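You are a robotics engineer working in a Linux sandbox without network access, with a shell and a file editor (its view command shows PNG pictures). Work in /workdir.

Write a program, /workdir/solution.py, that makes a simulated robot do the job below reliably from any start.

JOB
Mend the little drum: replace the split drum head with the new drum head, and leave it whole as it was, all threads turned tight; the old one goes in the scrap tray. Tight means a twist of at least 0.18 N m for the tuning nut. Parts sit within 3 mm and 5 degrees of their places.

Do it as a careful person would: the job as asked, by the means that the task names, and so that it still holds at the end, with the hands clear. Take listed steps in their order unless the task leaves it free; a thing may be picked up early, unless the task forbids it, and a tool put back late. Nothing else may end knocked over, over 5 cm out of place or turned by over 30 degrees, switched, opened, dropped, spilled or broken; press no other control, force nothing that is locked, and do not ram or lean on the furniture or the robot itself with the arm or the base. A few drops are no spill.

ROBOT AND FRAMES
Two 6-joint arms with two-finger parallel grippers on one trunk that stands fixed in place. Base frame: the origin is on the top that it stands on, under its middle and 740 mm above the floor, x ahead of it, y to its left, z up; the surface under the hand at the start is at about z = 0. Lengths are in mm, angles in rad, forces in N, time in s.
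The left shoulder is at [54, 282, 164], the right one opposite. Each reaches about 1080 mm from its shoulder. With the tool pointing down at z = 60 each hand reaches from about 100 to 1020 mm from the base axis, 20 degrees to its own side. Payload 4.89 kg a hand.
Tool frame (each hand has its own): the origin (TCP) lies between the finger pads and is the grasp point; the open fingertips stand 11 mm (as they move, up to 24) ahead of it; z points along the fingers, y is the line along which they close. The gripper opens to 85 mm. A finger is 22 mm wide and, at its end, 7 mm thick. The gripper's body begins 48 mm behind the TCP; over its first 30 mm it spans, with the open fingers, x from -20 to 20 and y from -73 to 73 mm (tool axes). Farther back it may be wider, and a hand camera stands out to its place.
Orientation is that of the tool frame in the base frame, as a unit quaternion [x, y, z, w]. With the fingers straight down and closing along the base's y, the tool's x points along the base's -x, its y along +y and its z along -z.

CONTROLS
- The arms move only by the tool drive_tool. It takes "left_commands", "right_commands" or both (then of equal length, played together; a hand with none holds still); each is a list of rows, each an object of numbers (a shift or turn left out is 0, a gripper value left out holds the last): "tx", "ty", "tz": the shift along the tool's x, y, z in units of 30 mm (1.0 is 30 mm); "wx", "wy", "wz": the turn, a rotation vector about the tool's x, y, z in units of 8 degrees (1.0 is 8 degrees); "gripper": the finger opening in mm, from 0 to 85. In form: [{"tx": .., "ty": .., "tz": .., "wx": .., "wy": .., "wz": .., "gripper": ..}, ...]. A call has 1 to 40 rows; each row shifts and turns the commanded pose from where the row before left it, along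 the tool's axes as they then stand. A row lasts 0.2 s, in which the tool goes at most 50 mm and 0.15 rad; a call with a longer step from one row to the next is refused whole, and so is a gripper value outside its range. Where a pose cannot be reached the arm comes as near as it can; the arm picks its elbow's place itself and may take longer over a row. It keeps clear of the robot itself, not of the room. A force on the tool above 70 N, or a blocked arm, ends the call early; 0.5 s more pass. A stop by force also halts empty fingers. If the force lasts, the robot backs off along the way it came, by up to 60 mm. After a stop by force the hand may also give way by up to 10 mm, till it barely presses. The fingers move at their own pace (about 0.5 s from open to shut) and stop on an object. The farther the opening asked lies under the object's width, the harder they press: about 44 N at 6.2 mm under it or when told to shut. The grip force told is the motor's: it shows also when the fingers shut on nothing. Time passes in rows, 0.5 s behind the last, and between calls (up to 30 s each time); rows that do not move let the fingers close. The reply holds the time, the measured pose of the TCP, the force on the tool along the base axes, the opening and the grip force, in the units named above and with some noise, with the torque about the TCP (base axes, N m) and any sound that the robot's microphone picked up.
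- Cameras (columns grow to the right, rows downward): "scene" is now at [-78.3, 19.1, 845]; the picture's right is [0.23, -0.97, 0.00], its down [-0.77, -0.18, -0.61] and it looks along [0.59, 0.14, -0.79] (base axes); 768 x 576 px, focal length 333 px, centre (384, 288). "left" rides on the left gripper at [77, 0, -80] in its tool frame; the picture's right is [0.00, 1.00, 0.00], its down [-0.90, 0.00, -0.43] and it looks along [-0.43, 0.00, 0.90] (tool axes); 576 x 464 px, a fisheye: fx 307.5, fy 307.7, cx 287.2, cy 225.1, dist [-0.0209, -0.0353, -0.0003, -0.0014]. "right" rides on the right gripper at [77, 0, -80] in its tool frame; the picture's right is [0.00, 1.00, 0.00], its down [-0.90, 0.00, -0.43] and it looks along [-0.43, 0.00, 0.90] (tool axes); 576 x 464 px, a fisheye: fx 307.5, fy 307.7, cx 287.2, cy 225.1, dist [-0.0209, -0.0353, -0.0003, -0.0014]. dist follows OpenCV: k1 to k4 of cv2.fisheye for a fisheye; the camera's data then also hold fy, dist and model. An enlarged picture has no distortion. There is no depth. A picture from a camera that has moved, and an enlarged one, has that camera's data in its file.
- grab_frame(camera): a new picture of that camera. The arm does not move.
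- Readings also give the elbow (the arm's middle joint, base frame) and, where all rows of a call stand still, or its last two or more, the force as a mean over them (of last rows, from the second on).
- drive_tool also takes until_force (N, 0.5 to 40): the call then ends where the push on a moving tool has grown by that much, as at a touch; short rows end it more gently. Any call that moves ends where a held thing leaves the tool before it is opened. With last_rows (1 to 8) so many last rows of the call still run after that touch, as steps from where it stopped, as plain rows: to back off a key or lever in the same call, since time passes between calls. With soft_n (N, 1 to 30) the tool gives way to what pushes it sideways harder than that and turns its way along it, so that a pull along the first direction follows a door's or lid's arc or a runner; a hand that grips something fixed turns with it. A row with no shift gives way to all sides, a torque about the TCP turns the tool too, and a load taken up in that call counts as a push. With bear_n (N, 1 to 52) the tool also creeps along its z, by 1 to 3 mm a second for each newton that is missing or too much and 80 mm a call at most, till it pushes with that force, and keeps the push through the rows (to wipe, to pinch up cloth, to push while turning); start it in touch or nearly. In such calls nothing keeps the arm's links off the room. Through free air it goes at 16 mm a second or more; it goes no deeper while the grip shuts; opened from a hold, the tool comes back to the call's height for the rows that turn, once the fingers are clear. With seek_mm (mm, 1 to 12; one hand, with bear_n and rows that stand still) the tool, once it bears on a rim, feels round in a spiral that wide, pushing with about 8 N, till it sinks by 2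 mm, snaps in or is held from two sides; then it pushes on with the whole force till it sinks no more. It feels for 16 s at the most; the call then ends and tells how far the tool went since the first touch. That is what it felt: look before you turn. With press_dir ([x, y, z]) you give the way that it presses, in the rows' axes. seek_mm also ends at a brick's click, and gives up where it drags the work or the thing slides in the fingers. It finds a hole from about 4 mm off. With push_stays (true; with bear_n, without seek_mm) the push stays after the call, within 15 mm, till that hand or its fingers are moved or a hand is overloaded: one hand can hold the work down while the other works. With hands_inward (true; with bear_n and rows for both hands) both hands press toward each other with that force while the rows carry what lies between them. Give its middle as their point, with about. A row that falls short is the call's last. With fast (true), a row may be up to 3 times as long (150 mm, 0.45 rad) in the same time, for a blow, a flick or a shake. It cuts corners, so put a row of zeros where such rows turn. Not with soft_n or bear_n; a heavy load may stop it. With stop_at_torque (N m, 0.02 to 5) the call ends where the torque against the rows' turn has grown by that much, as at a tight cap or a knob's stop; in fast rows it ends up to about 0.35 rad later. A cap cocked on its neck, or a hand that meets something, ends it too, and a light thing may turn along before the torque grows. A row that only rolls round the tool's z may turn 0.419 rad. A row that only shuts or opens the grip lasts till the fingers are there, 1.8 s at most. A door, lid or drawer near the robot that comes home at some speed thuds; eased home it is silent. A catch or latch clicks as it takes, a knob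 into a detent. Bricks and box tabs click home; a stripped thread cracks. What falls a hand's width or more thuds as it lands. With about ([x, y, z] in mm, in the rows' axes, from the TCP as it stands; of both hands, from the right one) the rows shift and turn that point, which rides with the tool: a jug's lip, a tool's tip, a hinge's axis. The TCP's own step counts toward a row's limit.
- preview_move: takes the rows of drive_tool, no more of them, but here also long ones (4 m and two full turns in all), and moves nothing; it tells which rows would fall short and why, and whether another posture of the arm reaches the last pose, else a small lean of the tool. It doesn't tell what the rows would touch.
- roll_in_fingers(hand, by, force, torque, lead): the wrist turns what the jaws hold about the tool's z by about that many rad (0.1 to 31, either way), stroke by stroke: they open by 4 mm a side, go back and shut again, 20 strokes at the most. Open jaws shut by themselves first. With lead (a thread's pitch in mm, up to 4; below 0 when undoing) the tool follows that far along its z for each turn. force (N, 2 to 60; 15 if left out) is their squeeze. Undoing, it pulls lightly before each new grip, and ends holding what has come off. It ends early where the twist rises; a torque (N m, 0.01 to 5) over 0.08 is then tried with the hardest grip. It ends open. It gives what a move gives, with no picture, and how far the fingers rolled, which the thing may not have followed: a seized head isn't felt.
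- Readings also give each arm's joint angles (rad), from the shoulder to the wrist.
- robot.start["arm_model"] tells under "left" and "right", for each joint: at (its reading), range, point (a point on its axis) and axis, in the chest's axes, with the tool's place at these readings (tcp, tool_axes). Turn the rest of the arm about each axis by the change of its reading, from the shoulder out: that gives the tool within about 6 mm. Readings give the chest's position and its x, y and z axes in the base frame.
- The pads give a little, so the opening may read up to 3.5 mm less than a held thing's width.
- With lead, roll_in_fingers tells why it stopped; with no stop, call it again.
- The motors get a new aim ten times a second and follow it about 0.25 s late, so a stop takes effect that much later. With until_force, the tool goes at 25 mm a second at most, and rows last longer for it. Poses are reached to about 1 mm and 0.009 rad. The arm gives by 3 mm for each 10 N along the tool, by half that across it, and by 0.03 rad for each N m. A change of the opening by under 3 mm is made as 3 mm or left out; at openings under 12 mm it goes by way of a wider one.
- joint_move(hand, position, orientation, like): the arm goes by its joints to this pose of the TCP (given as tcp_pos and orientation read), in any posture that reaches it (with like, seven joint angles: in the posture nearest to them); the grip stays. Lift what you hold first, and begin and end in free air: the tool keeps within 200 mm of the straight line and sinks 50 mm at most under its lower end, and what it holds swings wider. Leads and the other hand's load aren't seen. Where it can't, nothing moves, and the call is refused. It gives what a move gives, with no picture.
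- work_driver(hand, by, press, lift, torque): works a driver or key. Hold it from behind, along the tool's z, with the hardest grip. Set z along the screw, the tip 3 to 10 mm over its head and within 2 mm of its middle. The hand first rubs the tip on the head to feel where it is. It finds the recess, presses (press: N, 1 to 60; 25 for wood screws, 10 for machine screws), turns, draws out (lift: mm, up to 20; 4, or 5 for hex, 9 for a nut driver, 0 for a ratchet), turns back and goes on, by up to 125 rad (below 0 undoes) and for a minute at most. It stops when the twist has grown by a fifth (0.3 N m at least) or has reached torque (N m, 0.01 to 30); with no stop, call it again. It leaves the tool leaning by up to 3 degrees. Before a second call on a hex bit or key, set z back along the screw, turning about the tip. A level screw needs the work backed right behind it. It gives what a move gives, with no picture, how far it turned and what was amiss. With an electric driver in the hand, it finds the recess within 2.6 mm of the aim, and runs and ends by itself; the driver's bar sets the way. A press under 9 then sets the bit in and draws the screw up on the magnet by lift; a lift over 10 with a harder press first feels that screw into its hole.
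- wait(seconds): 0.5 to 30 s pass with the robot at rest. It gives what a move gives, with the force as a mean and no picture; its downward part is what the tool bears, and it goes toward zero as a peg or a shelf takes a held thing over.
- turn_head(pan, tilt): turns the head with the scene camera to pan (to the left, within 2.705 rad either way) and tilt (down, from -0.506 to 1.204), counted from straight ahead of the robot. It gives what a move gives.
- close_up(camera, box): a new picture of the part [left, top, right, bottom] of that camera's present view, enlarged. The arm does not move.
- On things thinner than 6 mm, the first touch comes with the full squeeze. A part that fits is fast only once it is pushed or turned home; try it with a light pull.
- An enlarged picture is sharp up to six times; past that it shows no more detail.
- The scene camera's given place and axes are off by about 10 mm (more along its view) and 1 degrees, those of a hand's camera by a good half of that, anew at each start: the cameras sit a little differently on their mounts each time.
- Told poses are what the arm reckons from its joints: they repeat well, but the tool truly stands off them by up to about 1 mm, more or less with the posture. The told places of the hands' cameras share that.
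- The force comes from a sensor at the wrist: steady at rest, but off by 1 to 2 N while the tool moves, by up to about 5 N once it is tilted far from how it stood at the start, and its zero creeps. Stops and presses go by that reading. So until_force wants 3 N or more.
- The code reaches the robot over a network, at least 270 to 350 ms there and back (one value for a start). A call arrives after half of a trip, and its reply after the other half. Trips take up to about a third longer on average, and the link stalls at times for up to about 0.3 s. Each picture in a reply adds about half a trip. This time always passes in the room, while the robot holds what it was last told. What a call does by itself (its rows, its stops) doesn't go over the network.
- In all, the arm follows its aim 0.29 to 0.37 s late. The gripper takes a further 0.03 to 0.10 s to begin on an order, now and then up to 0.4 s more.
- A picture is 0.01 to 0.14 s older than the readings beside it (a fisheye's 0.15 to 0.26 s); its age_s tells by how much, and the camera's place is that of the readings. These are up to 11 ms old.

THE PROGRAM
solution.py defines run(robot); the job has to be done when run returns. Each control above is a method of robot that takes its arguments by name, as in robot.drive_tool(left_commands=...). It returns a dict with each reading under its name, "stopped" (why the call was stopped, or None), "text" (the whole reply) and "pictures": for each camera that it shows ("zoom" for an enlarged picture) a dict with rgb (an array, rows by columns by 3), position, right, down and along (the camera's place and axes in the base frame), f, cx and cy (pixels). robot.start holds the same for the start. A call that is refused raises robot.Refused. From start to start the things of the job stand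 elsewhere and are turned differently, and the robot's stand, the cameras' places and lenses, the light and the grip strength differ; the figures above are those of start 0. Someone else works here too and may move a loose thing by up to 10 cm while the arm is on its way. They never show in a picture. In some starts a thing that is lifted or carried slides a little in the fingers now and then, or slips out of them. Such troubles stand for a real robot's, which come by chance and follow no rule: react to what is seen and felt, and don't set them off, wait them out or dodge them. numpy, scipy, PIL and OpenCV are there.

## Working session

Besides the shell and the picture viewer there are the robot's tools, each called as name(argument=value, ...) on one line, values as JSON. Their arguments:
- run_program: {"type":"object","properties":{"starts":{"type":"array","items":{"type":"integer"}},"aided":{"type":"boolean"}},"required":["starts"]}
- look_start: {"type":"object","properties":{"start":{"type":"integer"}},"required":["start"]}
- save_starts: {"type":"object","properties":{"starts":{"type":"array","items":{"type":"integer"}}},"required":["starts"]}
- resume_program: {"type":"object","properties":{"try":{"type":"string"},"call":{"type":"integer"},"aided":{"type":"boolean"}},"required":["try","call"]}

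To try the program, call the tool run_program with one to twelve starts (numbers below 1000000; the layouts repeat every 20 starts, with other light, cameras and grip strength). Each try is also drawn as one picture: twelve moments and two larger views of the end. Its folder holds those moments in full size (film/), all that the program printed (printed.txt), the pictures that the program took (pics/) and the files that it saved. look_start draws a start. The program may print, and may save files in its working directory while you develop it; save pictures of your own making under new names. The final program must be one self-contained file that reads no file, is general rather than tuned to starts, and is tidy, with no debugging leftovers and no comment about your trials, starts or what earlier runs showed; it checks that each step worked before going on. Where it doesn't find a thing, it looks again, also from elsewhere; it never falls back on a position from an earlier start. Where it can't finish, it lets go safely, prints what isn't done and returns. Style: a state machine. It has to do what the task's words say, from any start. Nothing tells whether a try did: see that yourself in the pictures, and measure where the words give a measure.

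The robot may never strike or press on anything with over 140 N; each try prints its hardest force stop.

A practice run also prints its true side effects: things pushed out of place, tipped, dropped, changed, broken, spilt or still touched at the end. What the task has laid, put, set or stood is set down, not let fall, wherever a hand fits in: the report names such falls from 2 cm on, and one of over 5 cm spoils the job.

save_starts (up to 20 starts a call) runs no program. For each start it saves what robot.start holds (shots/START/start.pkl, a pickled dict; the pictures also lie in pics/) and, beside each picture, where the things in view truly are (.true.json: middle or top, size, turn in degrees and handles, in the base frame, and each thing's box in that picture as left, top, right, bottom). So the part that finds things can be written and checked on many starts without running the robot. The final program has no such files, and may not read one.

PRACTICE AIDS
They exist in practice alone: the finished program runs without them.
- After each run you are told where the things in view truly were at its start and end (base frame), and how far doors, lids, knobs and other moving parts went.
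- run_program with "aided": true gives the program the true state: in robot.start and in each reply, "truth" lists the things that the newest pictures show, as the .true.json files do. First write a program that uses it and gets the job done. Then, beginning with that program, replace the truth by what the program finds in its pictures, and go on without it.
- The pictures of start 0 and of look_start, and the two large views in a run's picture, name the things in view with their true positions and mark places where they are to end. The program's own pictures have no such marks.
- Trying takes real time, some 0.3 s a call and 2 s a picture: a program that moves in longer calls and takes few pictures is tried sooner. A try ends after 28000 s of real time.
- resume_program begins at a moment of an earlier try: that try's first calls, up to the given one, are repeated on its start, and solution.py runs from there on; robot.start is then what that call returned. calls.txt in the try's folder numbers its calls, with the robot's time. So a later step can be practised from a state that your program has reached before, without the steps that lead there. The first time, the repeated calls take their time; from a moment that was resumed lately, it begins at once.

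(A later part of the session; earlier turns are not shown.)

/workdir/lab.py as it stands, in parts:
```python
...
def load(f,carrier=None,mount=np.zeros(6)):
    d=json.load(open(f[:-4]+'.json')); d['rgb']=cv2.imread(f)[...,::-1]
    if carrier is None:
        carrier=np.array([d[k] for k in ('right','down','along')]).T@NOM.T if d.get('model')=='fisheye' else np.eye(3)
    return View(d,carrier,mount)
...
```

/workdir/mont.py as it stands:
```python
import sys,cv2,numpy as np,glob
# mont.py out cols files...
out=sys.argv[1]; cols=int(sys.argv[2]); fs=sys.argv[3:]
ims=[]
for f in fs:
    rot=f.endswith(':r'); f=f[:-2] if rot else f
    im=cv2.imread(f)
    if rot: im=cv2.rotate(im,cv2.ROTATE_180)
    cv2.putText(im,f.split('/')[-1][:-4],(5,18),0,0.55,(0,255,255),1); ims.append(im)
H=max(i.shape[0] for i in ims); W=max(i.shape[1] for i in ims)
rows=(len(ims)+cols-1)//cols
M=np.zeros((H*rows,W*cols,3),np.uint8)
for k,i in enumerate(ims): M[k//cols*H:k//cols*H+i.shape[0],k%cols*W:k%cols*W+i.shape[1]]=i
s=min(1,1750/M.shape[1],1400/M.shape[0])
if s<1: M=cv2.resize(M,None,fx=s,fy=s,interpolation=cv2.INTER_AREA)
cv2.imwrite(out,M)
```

```bash
cd /workdir && ls runs runs/011_start0 runs/011_start0/pics | head -80; cat runs/011_start0/printed.txt | cut -c1-260
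```

```text
runs:
002_start0
003_start0
004_start0
005_start0
006_start0
007_start0
008_start0
009_start0
010_start0
011_start0

runs/011_start0:
calls.txt
film
film.png
pics
printed.txt
solution.py

runs/011_start0/pics:
277_zoom.json
277_zoom.png
286_zoom.json
286_zoom.png
321_zoom.json
321_zoom.png
354_zoom.json
354_zoom.png
got t=492.6 p=[520.6, 300.7, 42.3] F=[-0.22, -0.4, 1.33] Mz=0.05 w=26.0 j7=-0.038  []
over t=499.8 p=[485.8, 81.3, 165.3] F=[-0.5, -0.1, 0.0] Mz=0.04 w=26.0 j7=2.854  []
touch t=503.5 p=[486.4, 80.2, 147.4] F=[0.2, -0.3, 1.2] Mz=0.04 w=26.0 j7=2.855 stopped in row 11 (left hand): the force on the tool changed by as muc [] [([486.0, 80.0, 119.0], -90.0, 0)]
turn 0 t=507.7 p=[486.3, 80.1, 146.2] F=[-0.7, 0.0, 0.7] Mz=0.05 w=26.0 j7=-2.848  [] [([486.0, 80.0, 118.0], -56.0, 0)]
turn 1 t=516.7 p=[486.5, 80.6, 145.0] F=[-0.2, 0.1, 0.4] Mz=0.05 w=24.1 j7=-2.85  [] [([486.0, 80.0, 117.0], -31.0, 0)]
turn 2 t=526.4 p=[486.9, 80.3, 145.1] F=[0.0, -1.0, 0.8] Mz=0.02 w=24.1 j7=-2.847  [] [([486.0, 80.0, 116.0], 16.0, 0)]
turn 3 t=536.6 p=[486.4, 80.4, 143.6] F=[-0.3, -0.9, 0.5] Mz=0.04 w=24.1 j7=-2.85  [] [([486.0, 80.0, 115.0], 61.0, 0)]
turn 4 t=545.8 p=[486.6, 80.2, 142.3] F=[-0.1, -0.1, 0.8] Mz=0.05 w=24.1 j7=-2.848  [] [([486.0, 80.0, 115.0], 106.0, 0)]
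turn 5 t=555.3 p=[486.7, 80.3, 142.0] F=[0.2, -0.6, 0.4] Mz=0.03 w=24.1 j7=-2.845  [] [([486.0, 80.0, 114.0], 151.0, 0)]
turn 6 t=568.0 p=[487.1, 80.0, 140.8] F=[-0.3, -0.8, 0.6] Mz=0.05 w=24.1 j7=-2.847  [] [([487.0, 80.0, 113.0], -164.0, 0)]
turn 7 t=582.3 p=[487.1, 80.1, 140.1] F=[-0.2, -1.0, 0.9] Mz=0.05 w=24.1 j7=-2.841  [] [([487.0, 80.0, 112.0], -119.0, 0)]
turn 8 t=595.6 p=[487.1, 80.7, 139.1] F=[-0.2, -0.7, 0.9] Mz=-0.05 w=24.1 j7=-1.499 stopped in row 25 (left hand): the torque grew by the amount asked; th [] [([487.0, 80.0, 111.0], 3.0, 0)]
rest t=597.0 p=[487.1, 80.7, 139.1] F=[-0.37, -0.16, 0.92] Mz=0.01 w=24.1 j7=-1.492  []
got t=608.6 p=[519.5, 359.1, 42.5] F=[-0.25, -0.36, 0.79] Mz=0.03 w=17.6 j7=-0.161  []
over t=616.3 p=[312.0, 125.3, 165.3] F=[-0.4, -0.2, 1.1] Mz=0.03 w=17.2 j7=2.859  []
touch t=620.1 p=[311.8, 124.9, 144.5] F=[0.0, -0.6, 0.9] Mz=0.03 w=17.2 j7=2.861  [] []
turn 0 t=625.4 p=[312.3, 124.7, 143.1] F=[-0.5, 0.0, 0.3] Mz=0.02 w=20.0 j7=-2.841  [] []
turn 1 t=634.0 p=[311.9, 124.6, 141.8] F=[-0.6, -0.5, 0.8] Mz=0.03 w=19.2 j7=-2.841  [] []
turn 2 t=642.7 p=[312.4, 124.6, 141.1] F=[0.1, -0.2, 0.7] Mz=0.02 w=19.2 j7=-2.843  [] []
turn 3 t=651.7 p=[312.2, 125.0, 140.6] F=[-0.7, -0.9, 0.7] Mz=0.01 w=19.2 j7=-2.843  [] []
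turn 4 t=661.6 p=[311.4, 125.1, 139.0] F=[-0.3, -0.3, 0.6] Mz=0.03 w=19.2 j7=-2.841  [] []
turn 5 t=669.6 p=[311.0, 126.7, 138.7] F=[0.1, -0.1, 1.0] Mz=0.04 w=19.2 j7=-0.323 stopped in row 12 (left hand): the torque grew by the amount asked; th [] []
rest t=671.0 p=[310.9, 126.8, 138.9] F=[-0.2, -0.47, 0.23] Mz=0.02 w=19.2 j7=-0.309  []
roll t=673.8 p=[310.9, 126.8, 138.8] F=[-0.24, -0.44, 0.23] Mz=0.02 w=0.0 j7=-0.309 the jaws are shut, and hold nothing ['fingers rolled: 0.0', 'strokes: 0']
undo t=676.5 p=[310.9, 126.8, 138.7] F=[-0.7, -0.8, 0.3] Mz=0.02 w=16.8 j7=-0.281  []
undo t=677.8 p=[310.9, 126.8, 138.7] F=[-0.4, -0.6, 0.4] Mz=0.02 w=16.8 j7=-0.255  []
undo t=679.0 p=[310.8, 126.8, 138.7] F=[-0.5, -0.1, 0.7] Mz=0.02 w=16.8 j7=-0.223  []
undo t=680.2 p=[310.8, 126.8, 138.6] F=[-0.3, -0.7, 0.8] Mz=0.03 w=16.8 j7=-0.194  []
got t=691.9 p=[460.1, 360.8, 42.2] F=[-0.35, -0.16, 1.16] Mz=0.03 w=24.4 j7=-0.195  []
over t=700.2 p=[362.7, -50.4, 164.3] F=[-0.3, -0.3, 0.5] Mz=0.03 w=24.4 j7=2.857  []
touch t=703.4 p=[362.5, -49.9, 152.5] F=[-0.3, -0.7, 0.3] Mz=0.03 w=24.1 j7=2.861 stopped in row 10 (left hand): the force on the tool changed by as muc [] []
turn 0 t=707.6 p=[362.7, -49.8, 152.1] F=[-0.1, -1.0, 0.8] Mz=0.02 w=24.1 j7=-2.841  [] []
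turn 1 t=717.0 p=[362.0, -49.6, 151.5] F=[-0.7, -0.5, 1.4] Mz=0.02 w=19.2 j7=-2.847  [] []
turn 2 t=726.8 p=[361.7, -49.7, 150.6] F=[-1.0, -0.4, 0.9] Mz=0.02 w=19.2 j7=-2.841  [] []
turn 3 t=736.3 p=[362.0, -49.4, 149.3] F=[-0.7, -1.1, 0.3] Mz=0.03 w=19.2 j7=-2.843  [] []
turn 4 t=744.8 p=[362.1, -50.0, 148.7] F=[-0.4, -0.7, 0.4] Mz=0.03 w=19.6 j7=-2.847  [] []
turn 5 t=753.4 p=[361.9, -50.1, 147.4] F=[-0.3, -0.8, 0.5] Mz=0.02 w=19.6 j7=-2.843  [] []
turn 6 t=764.9 p=[361.6, -49.5, 146.3] F=[-0.1, -0.3, 0.5] Mz=0.01 w=18.9 j7=-2.843  [] []
turn 7 t=776.5 p=[361.9, -49.6, 145.6] F=[-0.2, -0.9, 0.4] Mz=0.01 w=18.5 j7=-2.841  [] []
turn 8 t=788.1 p=[361.7, -49.9, 144.6] F=[-0.5, -0.5, 0.7] Mz=0.02 w=19.6 j7=-2.841  [] []
turn 9 t=799.6 p=[362.0, -49.8, 143.7] F=[0.1, -0.3, 1.0] Mz=0.03 w=19.6 j7=-2.838  [] []
rest t=805.1 p=[362.0, -49.8, 143.7] F=[-0.26, -0.64, 0.62] Mz=0.03 w=34.5 j7=2.862  []
more t=808.1 p=[361.9, -49.8, 143.6] F=[-0.6, -0.5, 0.2] Mz=0.02 w=0.0 j7=2.653  []
more t=809.3 p=[361.9, -49.8, 143.5] F=[0.0, -0.3, 0.8] Mz=0.02 w=0.0 j7=2.503  []
more t=810.5 p=[361.9, -49.8, 143.5] F=[0.0, -1.1, 0.4] Mz=0.04 w=0.0 j7=2.354  []
more t=811.7 p=[361.8, -49.8, 143.5] F=[-0.3, -0.3, 0.5] Mz=0.03 w=0.0 j7=2.203  []
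more t=812.9 p=[361.8, -49.8, 143.4] F=[-0.2, -0.2, 0.7] Mz=0.03 w=0.0 j7=2.054  []
more t=814.1 p=[361.8, -49.8, 143.3] F=[-0.2, -0.3, 0.3] Mz=0.02 w=0.0 j7=1.901  []
more t=815.3 p=[361.7, -49.8, 143.3] F=[-0.2, -0.3, 0.3] Mz=0.02 w=0.0 j7=1.756  []
more t=816.5 p=[361.7, -49.8, 143.3] F=[-0.2, -0.2, 0.6] Mz=0.02 w=0.0 j7=1.606  []
more t=817.6 p=[361.7, -49.8, 143.3] F=[-0.1, -0.3, 0.6] Mz=0.03 w=0.0 j7=1.457  []
more t=818.8 p=[361.7, -49.7, 144.2] F=[-0.3, -0.3, 0.7] Mz=0.03 w=0.0 j7=1.302  []
more t=820.0 p=[361.7, -49.8, 143.8] F=[-0.3, -0.6, 0.4] Mz=0.03 w=0.0 j7=1.154  []
more t=821.2 p=[361.6, -49.8, 143.8] F=[0.1, -0.2, 0.7] Mz=0.02 w=0.0 j7=1.002  []
more t=822.4 p=[361.6, -49.8, 143.8] F=[-0.5, -0.8, 0.2] Mz=0.02 w=0.0 j7=0.857  []
more t=823.6 p=[361.6, -49.8, 143.8] F=[-0.1, -0.6, 0.4] Mz=0.01 w=0.0 j7=0.7  []
more t=824.9 p=[361.6, -49.8, 143.7] F=[0.0, -0.7, 0.4] Mz=0.02 w=0.0 j7=0.553  []
more t=826.0 p=[361.6, -49.8, 143.7] F=[-0.1, -0.4, 0.0] Mz=0.02 w=0.0 j7=0.405  []
more t=827.2 p=[361.5, -49.8, 143.6] F=[-0.3, -0.6, 0.2] Mz=0.03 w=0.0 j7=0.257  []
more t=828.4 p=[361.5, -49.8, 143.6] F=[-0.1, -0.5, 0.2] Mz=0.02 w=0.0 j7=0.108  []
more t=829.5 p=[361.4, -49.4, 143.8] F=[-0.6, 0.0, 0.2] Mz=0.03 w=0.0 j7=-0.045  []
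more t=830.7 p=[362.2, -49.5, 143.5] F=[0.1, -0.5, 0.2] Mz=0.02 w=0.0 j7=-0.195  []
more t=831.9 p=[362.2, -49.5, 143.5] F=[-0.6, -0.2, 0.4] Mz=0.02 w=0.0 j7=-0.344  []
more t=833.2 p=[362.2, -49.5, 143.5] F=[-0.7, -0.5, 0.5] Mz=0.02 w=0.0 j7=-0.496  []
```

View /workdir/runs/011_start0/film.png

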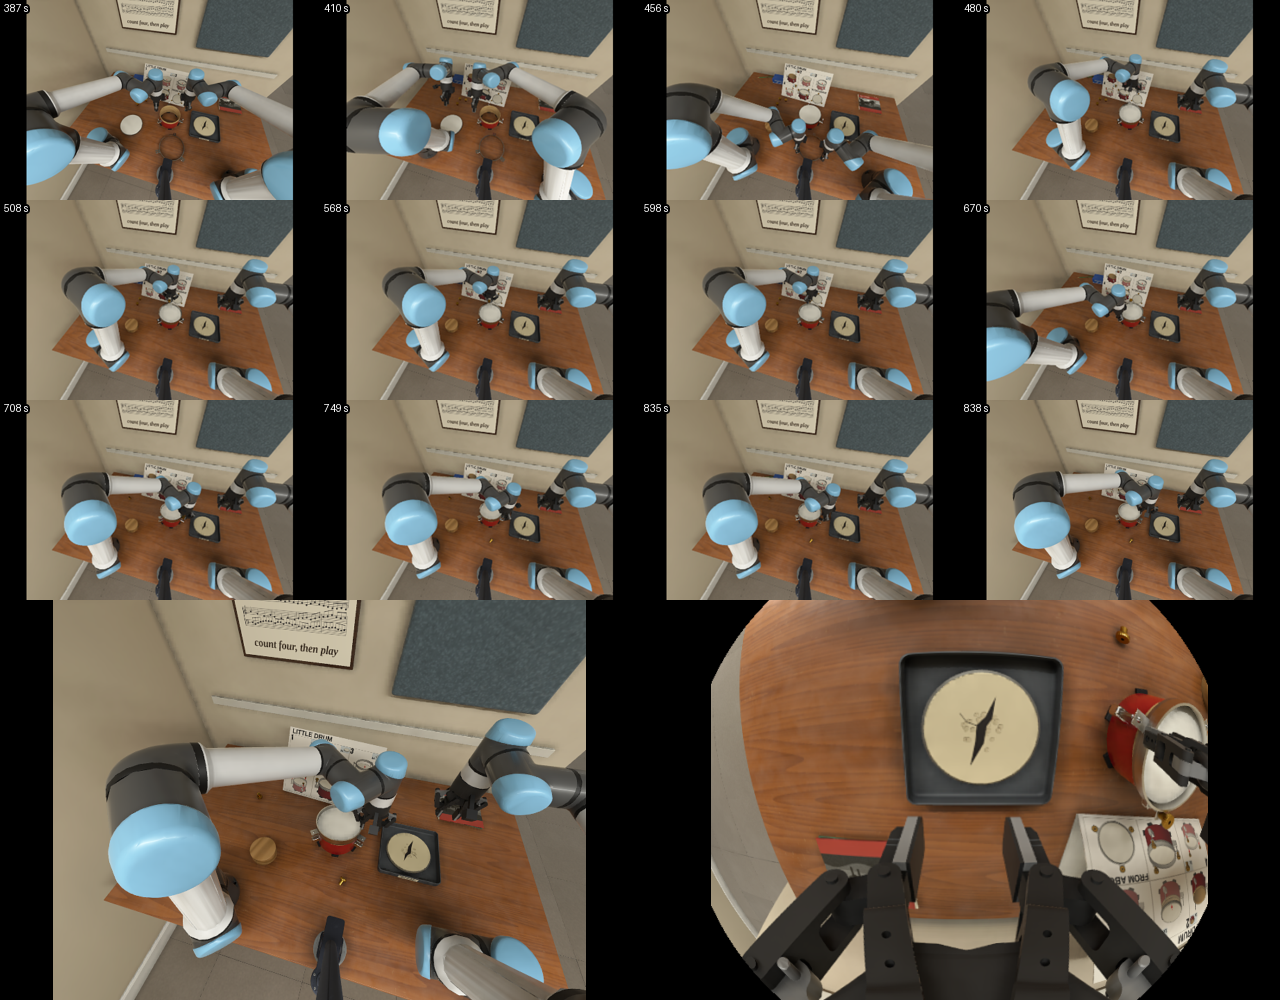

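```bash
cd /workdir && ls runs/011_start0/film; tail -n +228 runs/011_start0/calls.txt | cut -c1-200 | head -70; python3 mont.py v/a.png 4 runs/011_start0/pics/*zoom.png
```

```text
00_387s.png
01_410s.png
02_456s.png
03_480s.png
04_508s.png
05_568s.png
06_598s.png
07_670s.png
08_708s.png
09_749s.png
10_835s.png
11_838s.png
228 477.7 s close_up
229 479.6 s drive_tool
230 480.0 s close_up
231 482.2 s drive_tool
232 482.5 s close_up
233 484.8 s drive_tool
234 485.2 s close_up
235 488.1 s drive_tool
236 489.9 s drive_tool
237 491.1 s drive_tool
238 492.6 s drive_tool
239 494.4 s drive_tool
240 496.4 s drive_tool
241 498.6 s drive_tool
242 499.8 s drive_tool
243 500.2 s close_up
244 503.5 s drive_tool
245 507.7 s drive_tool
246 511.9 s drive_tool
247 516.7 s drive_tool
248 520.9 s drive_tool
249 526.4 s drive_tool
250 530.5 s drive_tool
251 536.6 s drive_tool
252 540.9 s drive_tool
253 545.8 s drive_tool
254 550.0 s drive_tool
255 555.3 s drive_tool
256 559.4 s drive_tool
257 568.0 s drive_tool
258 572.2 s drive_tool
259 582.3 s drive_tool
260 586.5 s drive_tool
261 595.6 s drive_tool
262 597.0 s wait
263 598.4 s drive_tool
264 599.7 s drive_tool
265 601.7 s drive_tool
266 604.1 s drive_tool
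267 605.9 s drive_tool
268 607.1 s drive_tool
269 608.6 s drive_tool
270 610.4 s drive_tool
271 613.0 s drive_tool
272 615.1 s drive_tool
273 616.3 s drive_tool
274 616.7 s close_up
275 620.1 s drive_tool
276 625.4 s drive_tool
277 629.6 s drive_tool
278 634.0 s drive_tool
279 638.4 s drive_tool
280 642.7 s drive_tool
281 646.9 s drive_tool
282 651.7 s drive_tool
283 655.9 s drive_tool
284 661.6 s drive_tool
285 665.8 s drive_tool
286 669.6 s drive_tool
287 671.0 s wait
288 673.8 s roll_in_fingers
289 675.4 s drive_tool
290 676.5 s drive_tool
291 677.8 s drive_tool
292 679.0 s drive_tool
293 680.2 s drive_tool
294 681.6 s drive_tool
295 683.0 s drive_tool
296 684.4 s drive_tool
297 686.7 s drive_tool
```

View /workdir/v/a.png

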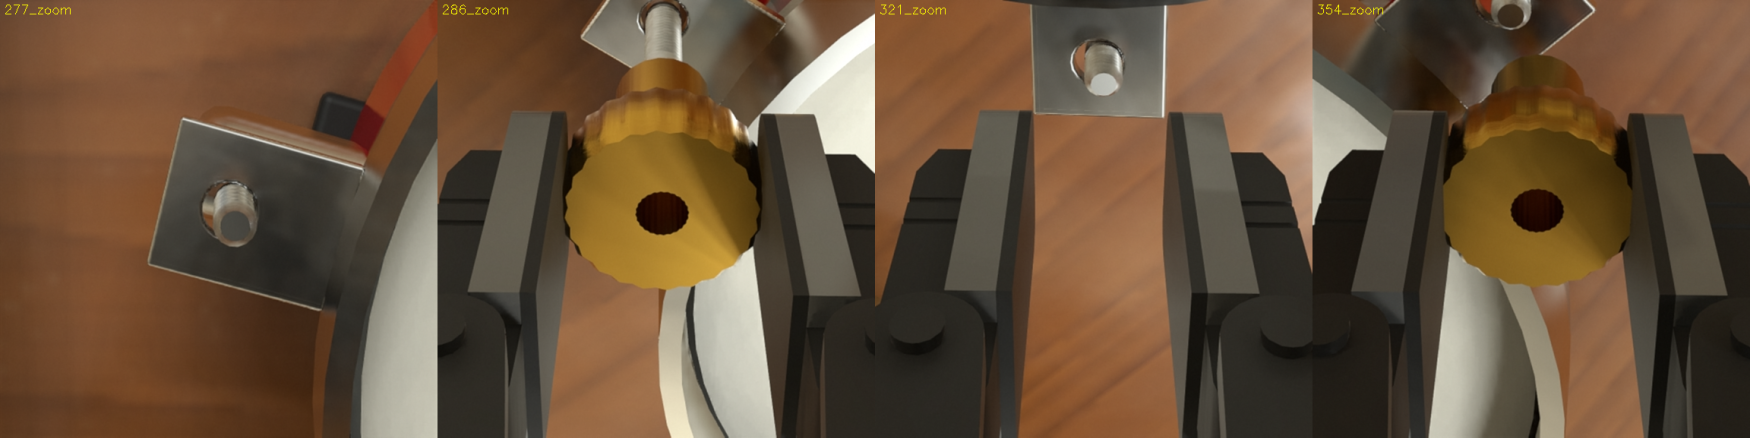

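```bash
cd /workdir && python3 - <<'E'
import cv2,numpy as np
ims=[cv2.imread('runs/011_start0/film/'+f) for f in ['00_387s.png','02_456s.png','03_480s.png','06_598s.png','07_670s.png','11_838s.png']]
print(ims[0].shape)
c=[cv2.resize(i[180:400,150:450],None,fx=1.9,fy=1.9,interpolation=cv2.INTER_CUBIC) for i in ims]
cv2.imwrite('v/a.png',np.vstack([np.hstack(c[:3]),np.hstack(c[3:])]))
E
```

```text
(400, 640, 3)
```

View /workdir/v/a.png

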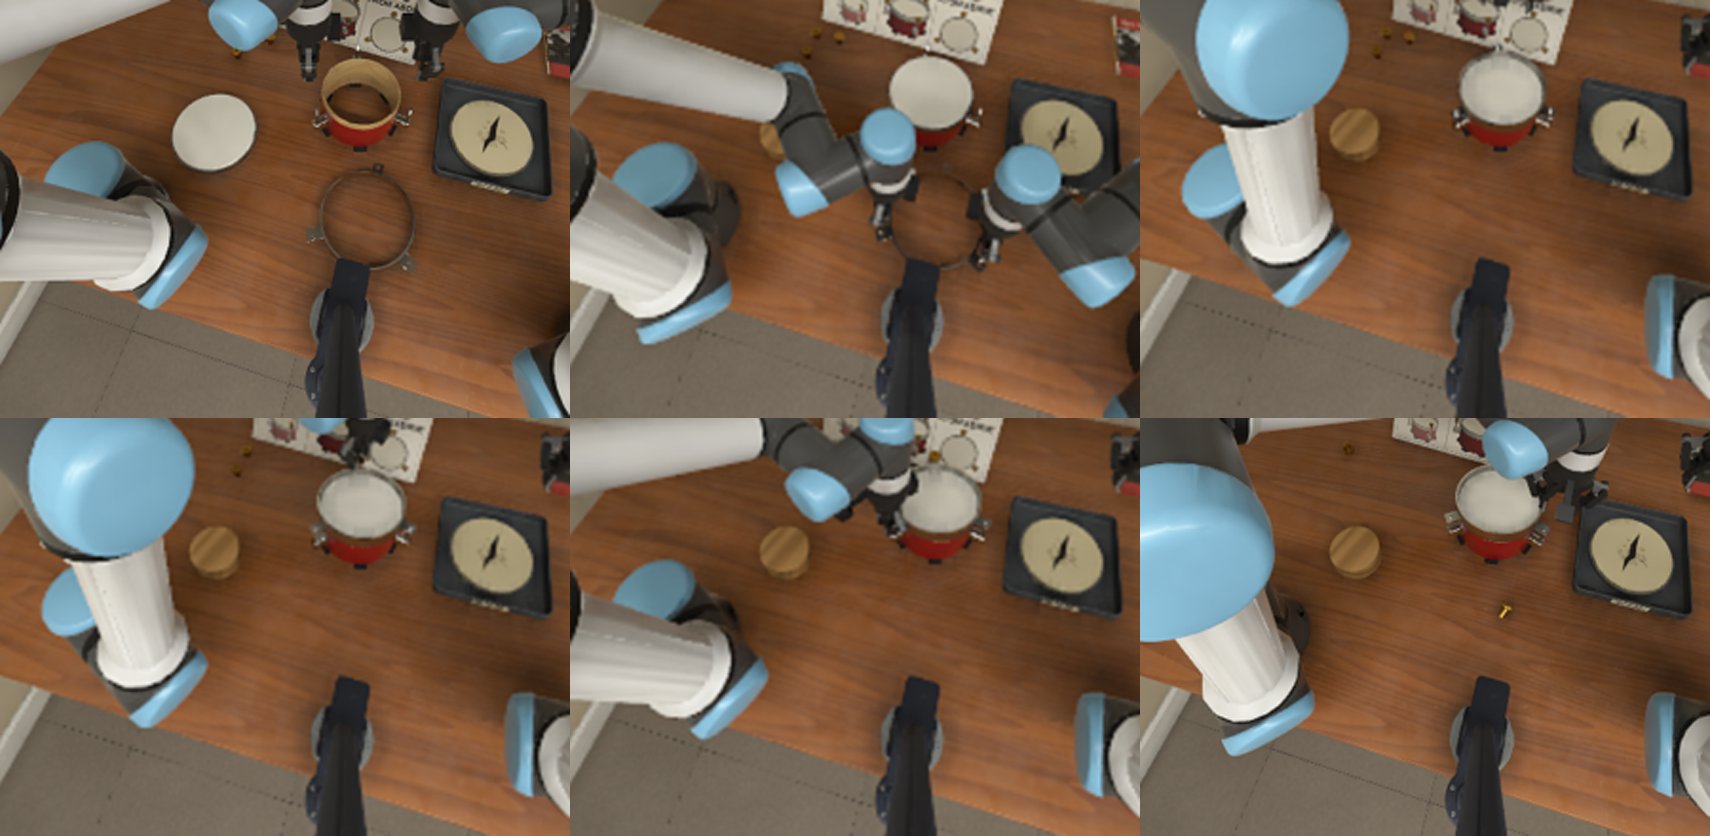

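```bash
cd /workdir && ls shots/3 shots/3/pics; python3 - <<'E'
import json,glob,cv2,numpy as np
print(json.dumps(json.load(open('shots/3/pics/000_scene.true.json')))[:2500])
ims=[]
for s in range(20):
    im=cv2.imread(f'shots/{s}/pics/000_scene.png')[130:530,100:660]
    cv2.putText(im,str(s),(5,25),0,0.9,(0,255,255),2); ims.append(cv2.resize(im,None,fx=.75,fy=.75,interpolation=cv2.INTER_AREA))
cv2.imwrite('v/a.png',np.vstack([np.hstack(ims[i:i+4]) for i in range(0,20,4)]))
E
```

```text
shots/3:
pics
start.pkl

shots/3/pics:
000_left.json
000_left.png
000_left.true.json
000_right.json
000_right.png
000_right.true.json
000_scene.json
000_scene.png
000_scene.true.json
{"time_s": 0.0, "things": [{"name": "drum shell", "centre": [327.0, 164.0, 58.0], "size": [205.0, 201.0, 116.0], "yaw": -57.0, "tilt": 0, "foot_top_z": [0.0, 116.0], "box": [365, 344, 441, 375]}, {"name": "new drum head", "centre": [306.0, 448.0, 37.0], "size": [174.0, 174.0, 14.0], "yaw": 169.0, "tilt": 0, "foot_top_z": [30.0, 44.0], "box": [309, 281, 337, 327]}, {"name": "drum hoop", "centre": [328.0, 165.0, 106.0], "size": [210.0, 203.0, 20.0], "yaw": -57.0, "tilt": 0, "foot_top_z": [96.0, 116.0], "box": [363, 293, 444, 361]}, {"name": "tuning nut", "centre": [405.0, 214.0, 113.0], "size": [26.0, 26.0, 28.0], "yaw": -57.0, "tilt": 0, "foot_top_z": [99.0, 127.0], "box": [389, 286, 399, 297]}, {"name": "tuning nut", "centre": [223.0, 206.0, 113.0], "size": [26.0, 26.0, 28.0], "yaw": -57.0, "tilt": 0, "foot_top_z": [99.0, 127.0], "box": [363, 342, 373, 354]}, {"name": "tuning nut", "centre": [321.0, 52.0, 113.0], "size": [26.0, 26.0, 28.0], "yaw": -57.0, "tilt": 0, "foot_top_z": [99.0, 127.0], "box": [436, 332, 447, 345]}, {"name": "split drum head", "centre": [316.0, 157.0, 95.0], "size": [174.0, 174.0,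 14.0], "yaw": -57.0, "tilt": 0, "foot_top_z": [88.0, 102.0], "box": [368, 301, 433, 362]}, {"name": "scrap", "top": [350.0, -130.0, 4.0], "size": [219.0, 219.0], "yaw": -90.0}, {"name": "drum leaflet", "centre": [634.0, 145.0, 133.0], "size": [420.0, 193.0, 265.0], "yaw": -104.0, "tilt": 0, "foot_top_z": [0.0, 265.0], "box": [372, 167, 536, 320]}, {"name": "stock box", "centre": [710.0, 550.0, 28.0], "size": [130.0, 85.0, 55.0], "yaw": -89.0, "tilt": 0, "foot_top_z": [0.0, 55.0], "box": [320, 196, 363, 230]}, {"name": "scrap tray", "centre": [350.0, -130.0, 15.0], "size": [225.0, 225.0, 30.0], "yaw": -90.0, "tilt": 0, "foot_top_z": [0.0, 30.0], "box": [451, 323, 555, 432]}, {"name": "pencil", "centre": [725.0, 730.0, 3.0], "size": [170.0, 8.0, 7.0], "yaw": -70.0, "tilt": 0, "foot_top_z": [0.0, 7.0]}]}
```

View /workdir/v/a.png

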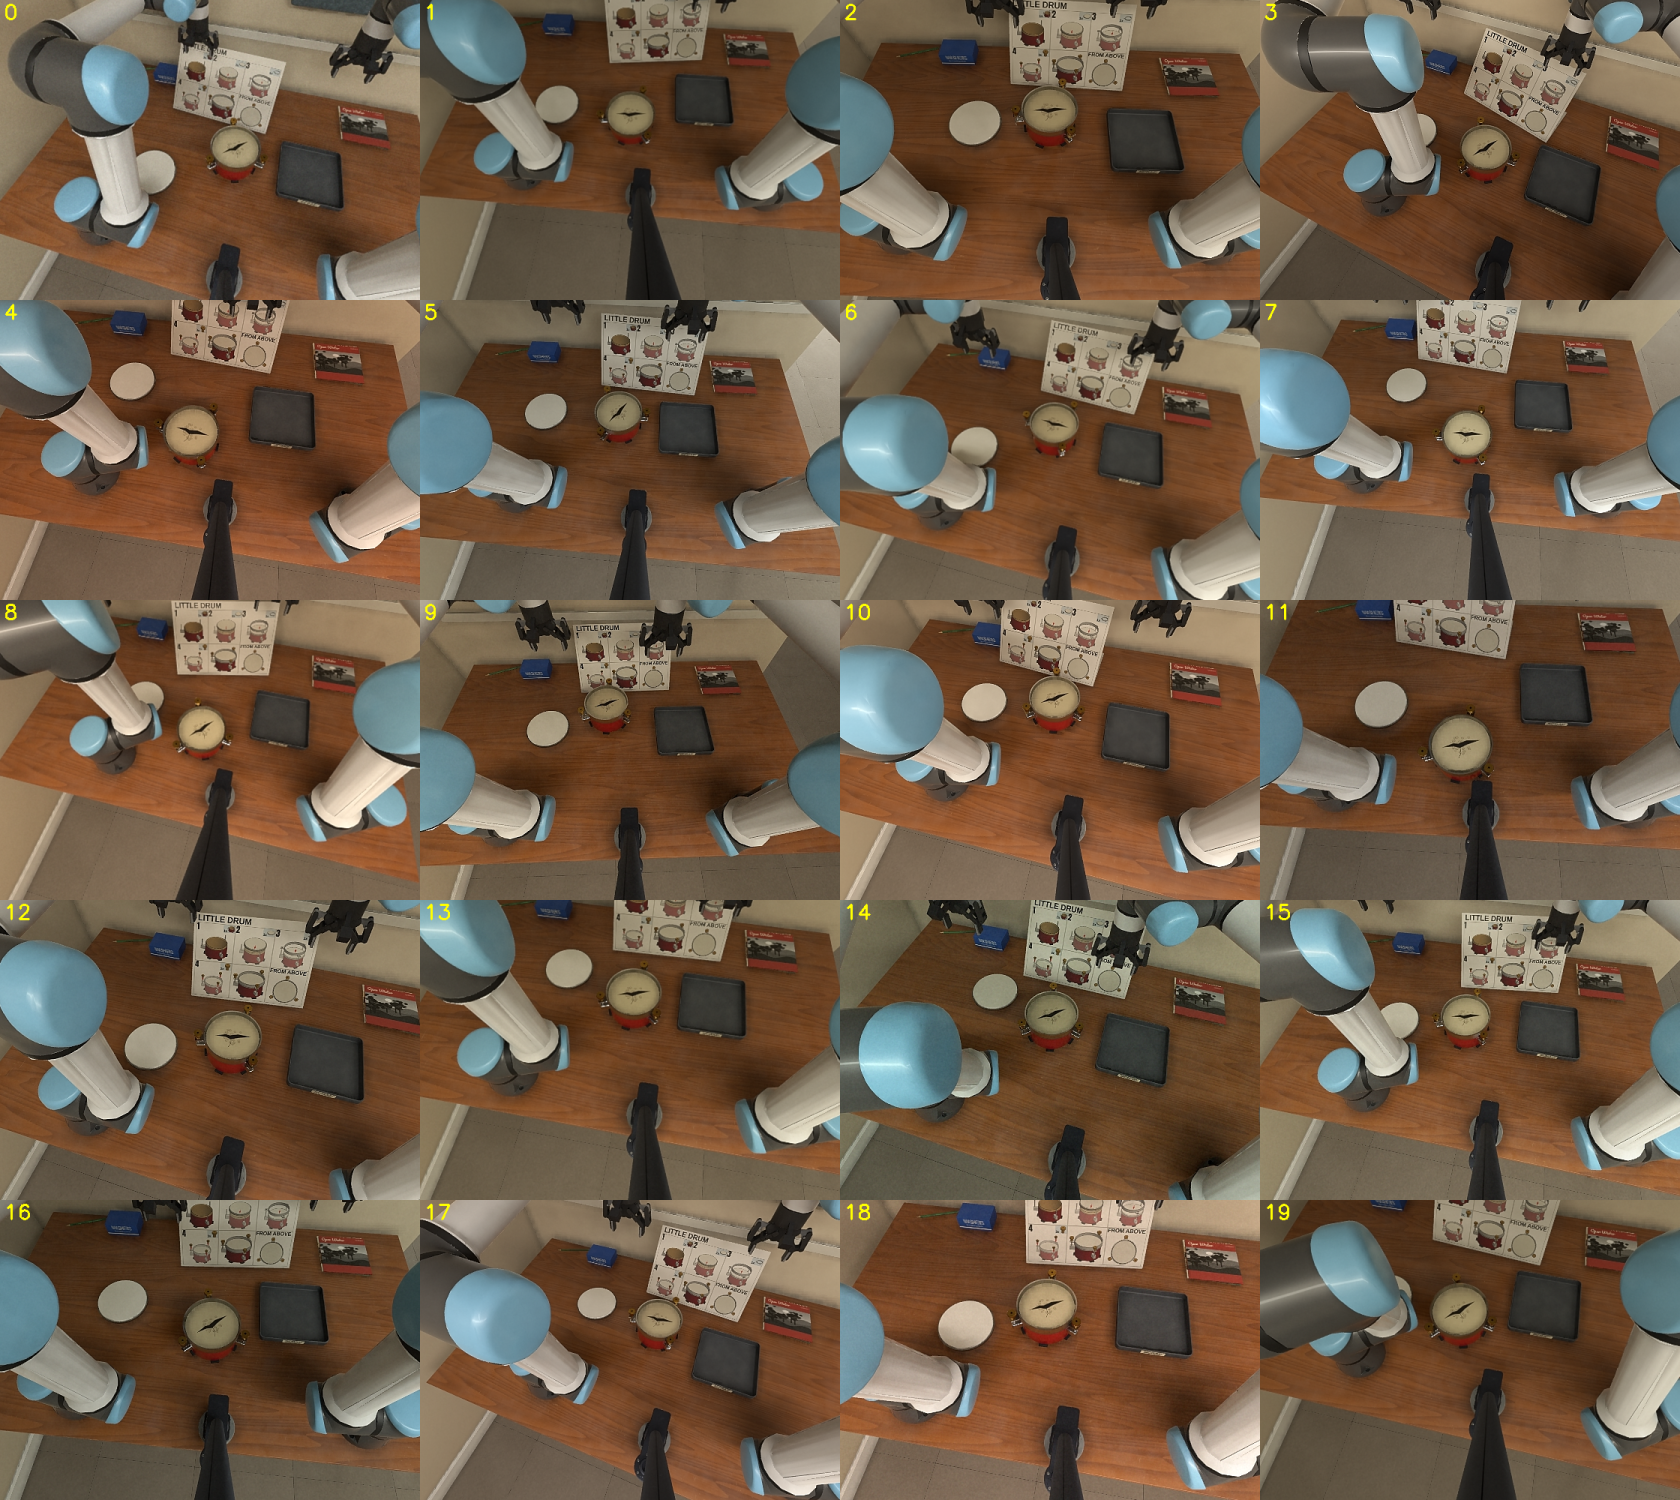

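```bash
cd /workdir && cat > layouts.py <<'E'
import json,glob,numpy as np,pickle
def truth(s):
    out={}
    for c in ('scene','left','right'):
        for t in json.load(open(f'shots/{s}/pics/000_{c}.true.json'))['things']:
            k=t['name']
            if k=='tuning nut': out.setdefault(k,{})[tuple(t['centre'])]=t
            else: out[k]=t
    return out
if __name__=='__main__':
  for s in range(20):
    t=truth(s); st=pickle.load(open(f'shots/{s}/start.pkl','rb'))
    d=t['split drum head']; L=t['drum leaflet']; a=np.radians(L['yaw']+90); n=np.array([np.cos(a),np.sin(a)])
    c=np.array(d['centre'][:2]); front=(np.array(L['centre'][:2])-c)@n-L['size'][1]/2
    g=lambda k:[int(v) for v in t[k]['centre'][:2]] if k in t else None
    print(s,'drum',g('split drum head'),int(d['yaw']+90),'new',g('new drum head'),'tray',g('scrap tray'),'leaf',g('drum leaflet'),int(L['yaw']+90),'gap',int(front),'box',g('stock box'),[ (k,g(k)) for k in t if 'sleeve' in k or 'pencil' in k],'L',[int(v) for v in st['left_tcp_pos']],'R',[int(v) for v in st['right_tcp_pos']])
E
python3 layouts.py
```

```text
0 drum [385, 52] 16 new [251, 324] tray [400, -230] leaf [657, 150] -5 gap 165 box [760, 450] [('single sleeve', [693, -454])] L [648, 259, 279] R [551, -237, 364]
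1 drum [264, 55] -22 new [318, 354] tray [400, -230] leaf [688, -20] 7 gap 315 box [760, 450] [('single sleeve', [693, -454])] L [612, 288, 301] R [579, -182, 302]
2 drum [398, 30] -21 new [384, 277] tray [350, -280] leaf [665, -30] -2 gap 172 box [710, 400] [] L [532, 175, 324] R [532, -176, 367]
3 drum [316, 157] 33 new [306, 448] tray [350, -130] leaf [634, 145] -14 gap 214 box [710, 550] [('pencil', [725, 730])] L [580, 521, 364] R [560, 14, 319]
4 drum [209, 121] -33 new [411, 392] tray [350, -180] leaf [662, 70] -5 gap 359 box [710, 500] [] L [544, 439, 388] R [474, -10, 346]
5 drum [351, 93] 30 new [375, 398] tray [350, -180] leaf [632, -16] -4 gap 191 box None [] L [496, 261, 383] R [462, -105, 369]
6 drum [406, 119] -32 new [279, 392] tray [400, -180] leaf [710, 16] -5 gap 215 box [760, 500] [('single sleeve', [694, -404])] L [488, 392, 310] R [542, -142, 325]
7 drum [207, 62] -24 new [432, 346] tray [400, -230] leaf [678, 118] -6 gap 366 box [760, 450] [] L [524, 328, 368] R [524, -200, 384]
8 drum [198, 112] 21 new [304, 391] tray [350, -180] leaf [619, 117] 12 gap 316 box [710, 500] [('pencil', [725, 680])] L [516, 574, 300] R [559, -40, 343]
9 drum [480, 85] -5 new [409, 329] tray [400, -230] leaf [723, 10] 1 gap 145 box None [] L [506, 240, 369] R [461, -112, 378]
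10 drum [386, 127] 9 new [356, 393] tray [350, -180] leaf [659, 198] -7 gap 165 box [710, 500] [('single sleeve', [643, -404])] L [505, 377, 318] R [544, -131, 309]
11 drum [172, 63] -12 new [323, 338] tray [400, -230] leaf [674, 125] -9 gap 389 box None [('single sleeve', [693, -454])] L [493, 266, 355] R [529, -184, 304]
12 drum [357, 74] -14 new [290, 328] tray [400, -230] leaf [672, 81] 7 gap 217 box [760, 450] [] L [560, 299, 344] R [546, -127, 348]
13 drum [348, 89] -10 new [454, 346] tray [400, -180] leaf [695, 6] 2 gap 247 box [760, 500] [('single sleeve', [693, -404]), ('pencil', [775, 680])] L [569, 440, 304] R [548, -121, 284]
14 drum [395, 162] 13 new [477, 410] tray [400, -130] leaf [707, 138] 0 gap 215 box None [] L [434, 428, 359] R [474, 0, 294]
15 drum [351, 131] -13 new [324, 400] tray [400, -180] leaf [672, -3] 5 gap 211 box [760, 500] [('single sleeve', [693, -404]), ('pencil', [775, 680])] L [578, 472, 339] R [547, -123, 283]
16 drum [282, 39] 12 new [380, 359] tray [400, -230] leaf [686, -16] 4 gap 302 box [760, 450] [('single sleeve', [693, -454])] L [522, 204, 285] R [579, -268, 311]
17 drum [386, 105] -22 new [419, 391] tray [350, -180] leaf [660, -1] -4 gap 184 box None [('single sleeve', [638, -402])] L [493, 267, 383] R [537, -158, 374]
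18 drum [351, 101] 1 new [285, 344] tray [400, -230] leaf [695, 17] 5 gap 238 box None [] L [480, 290, 367] R [551, -103, 326]
19 drum [230, 134] 18 new [259, 397] tray [350, -130] leaf [629, 105] -5 gap 303 box [710, 550] [] L [413, 520, 327] R [560, 28, 317]
```

```bash
cd /workdir && ls runs/010_start0/pics | grep png | tr '\n' ' '; P=runs/010_start0/pics; python3 mont.py v/a.png 3 $P/212_zoom.png $P/216_zoom.png $P/218_zoom.png $P/220_zoom.png $P/248_zoom.png $P/269_zoom.png
```

```text
208_zoom.png 212_zoom.png 214_zoom.png 216_zoom.png 218_zoom.png 220_zoom.png 225_left.png 226_right.png 228_left.png 229_right.png 235_left.png 236_right.png 239_left.png 240_right.png 248_zoom.png 251_left.png 252_right.png 260_zoom.png 261_zoom.png 262_zoom.png 263_zoom.png 269_zoom.png 271_zoom.png 273_zoom.png 276_zoom.png 
```

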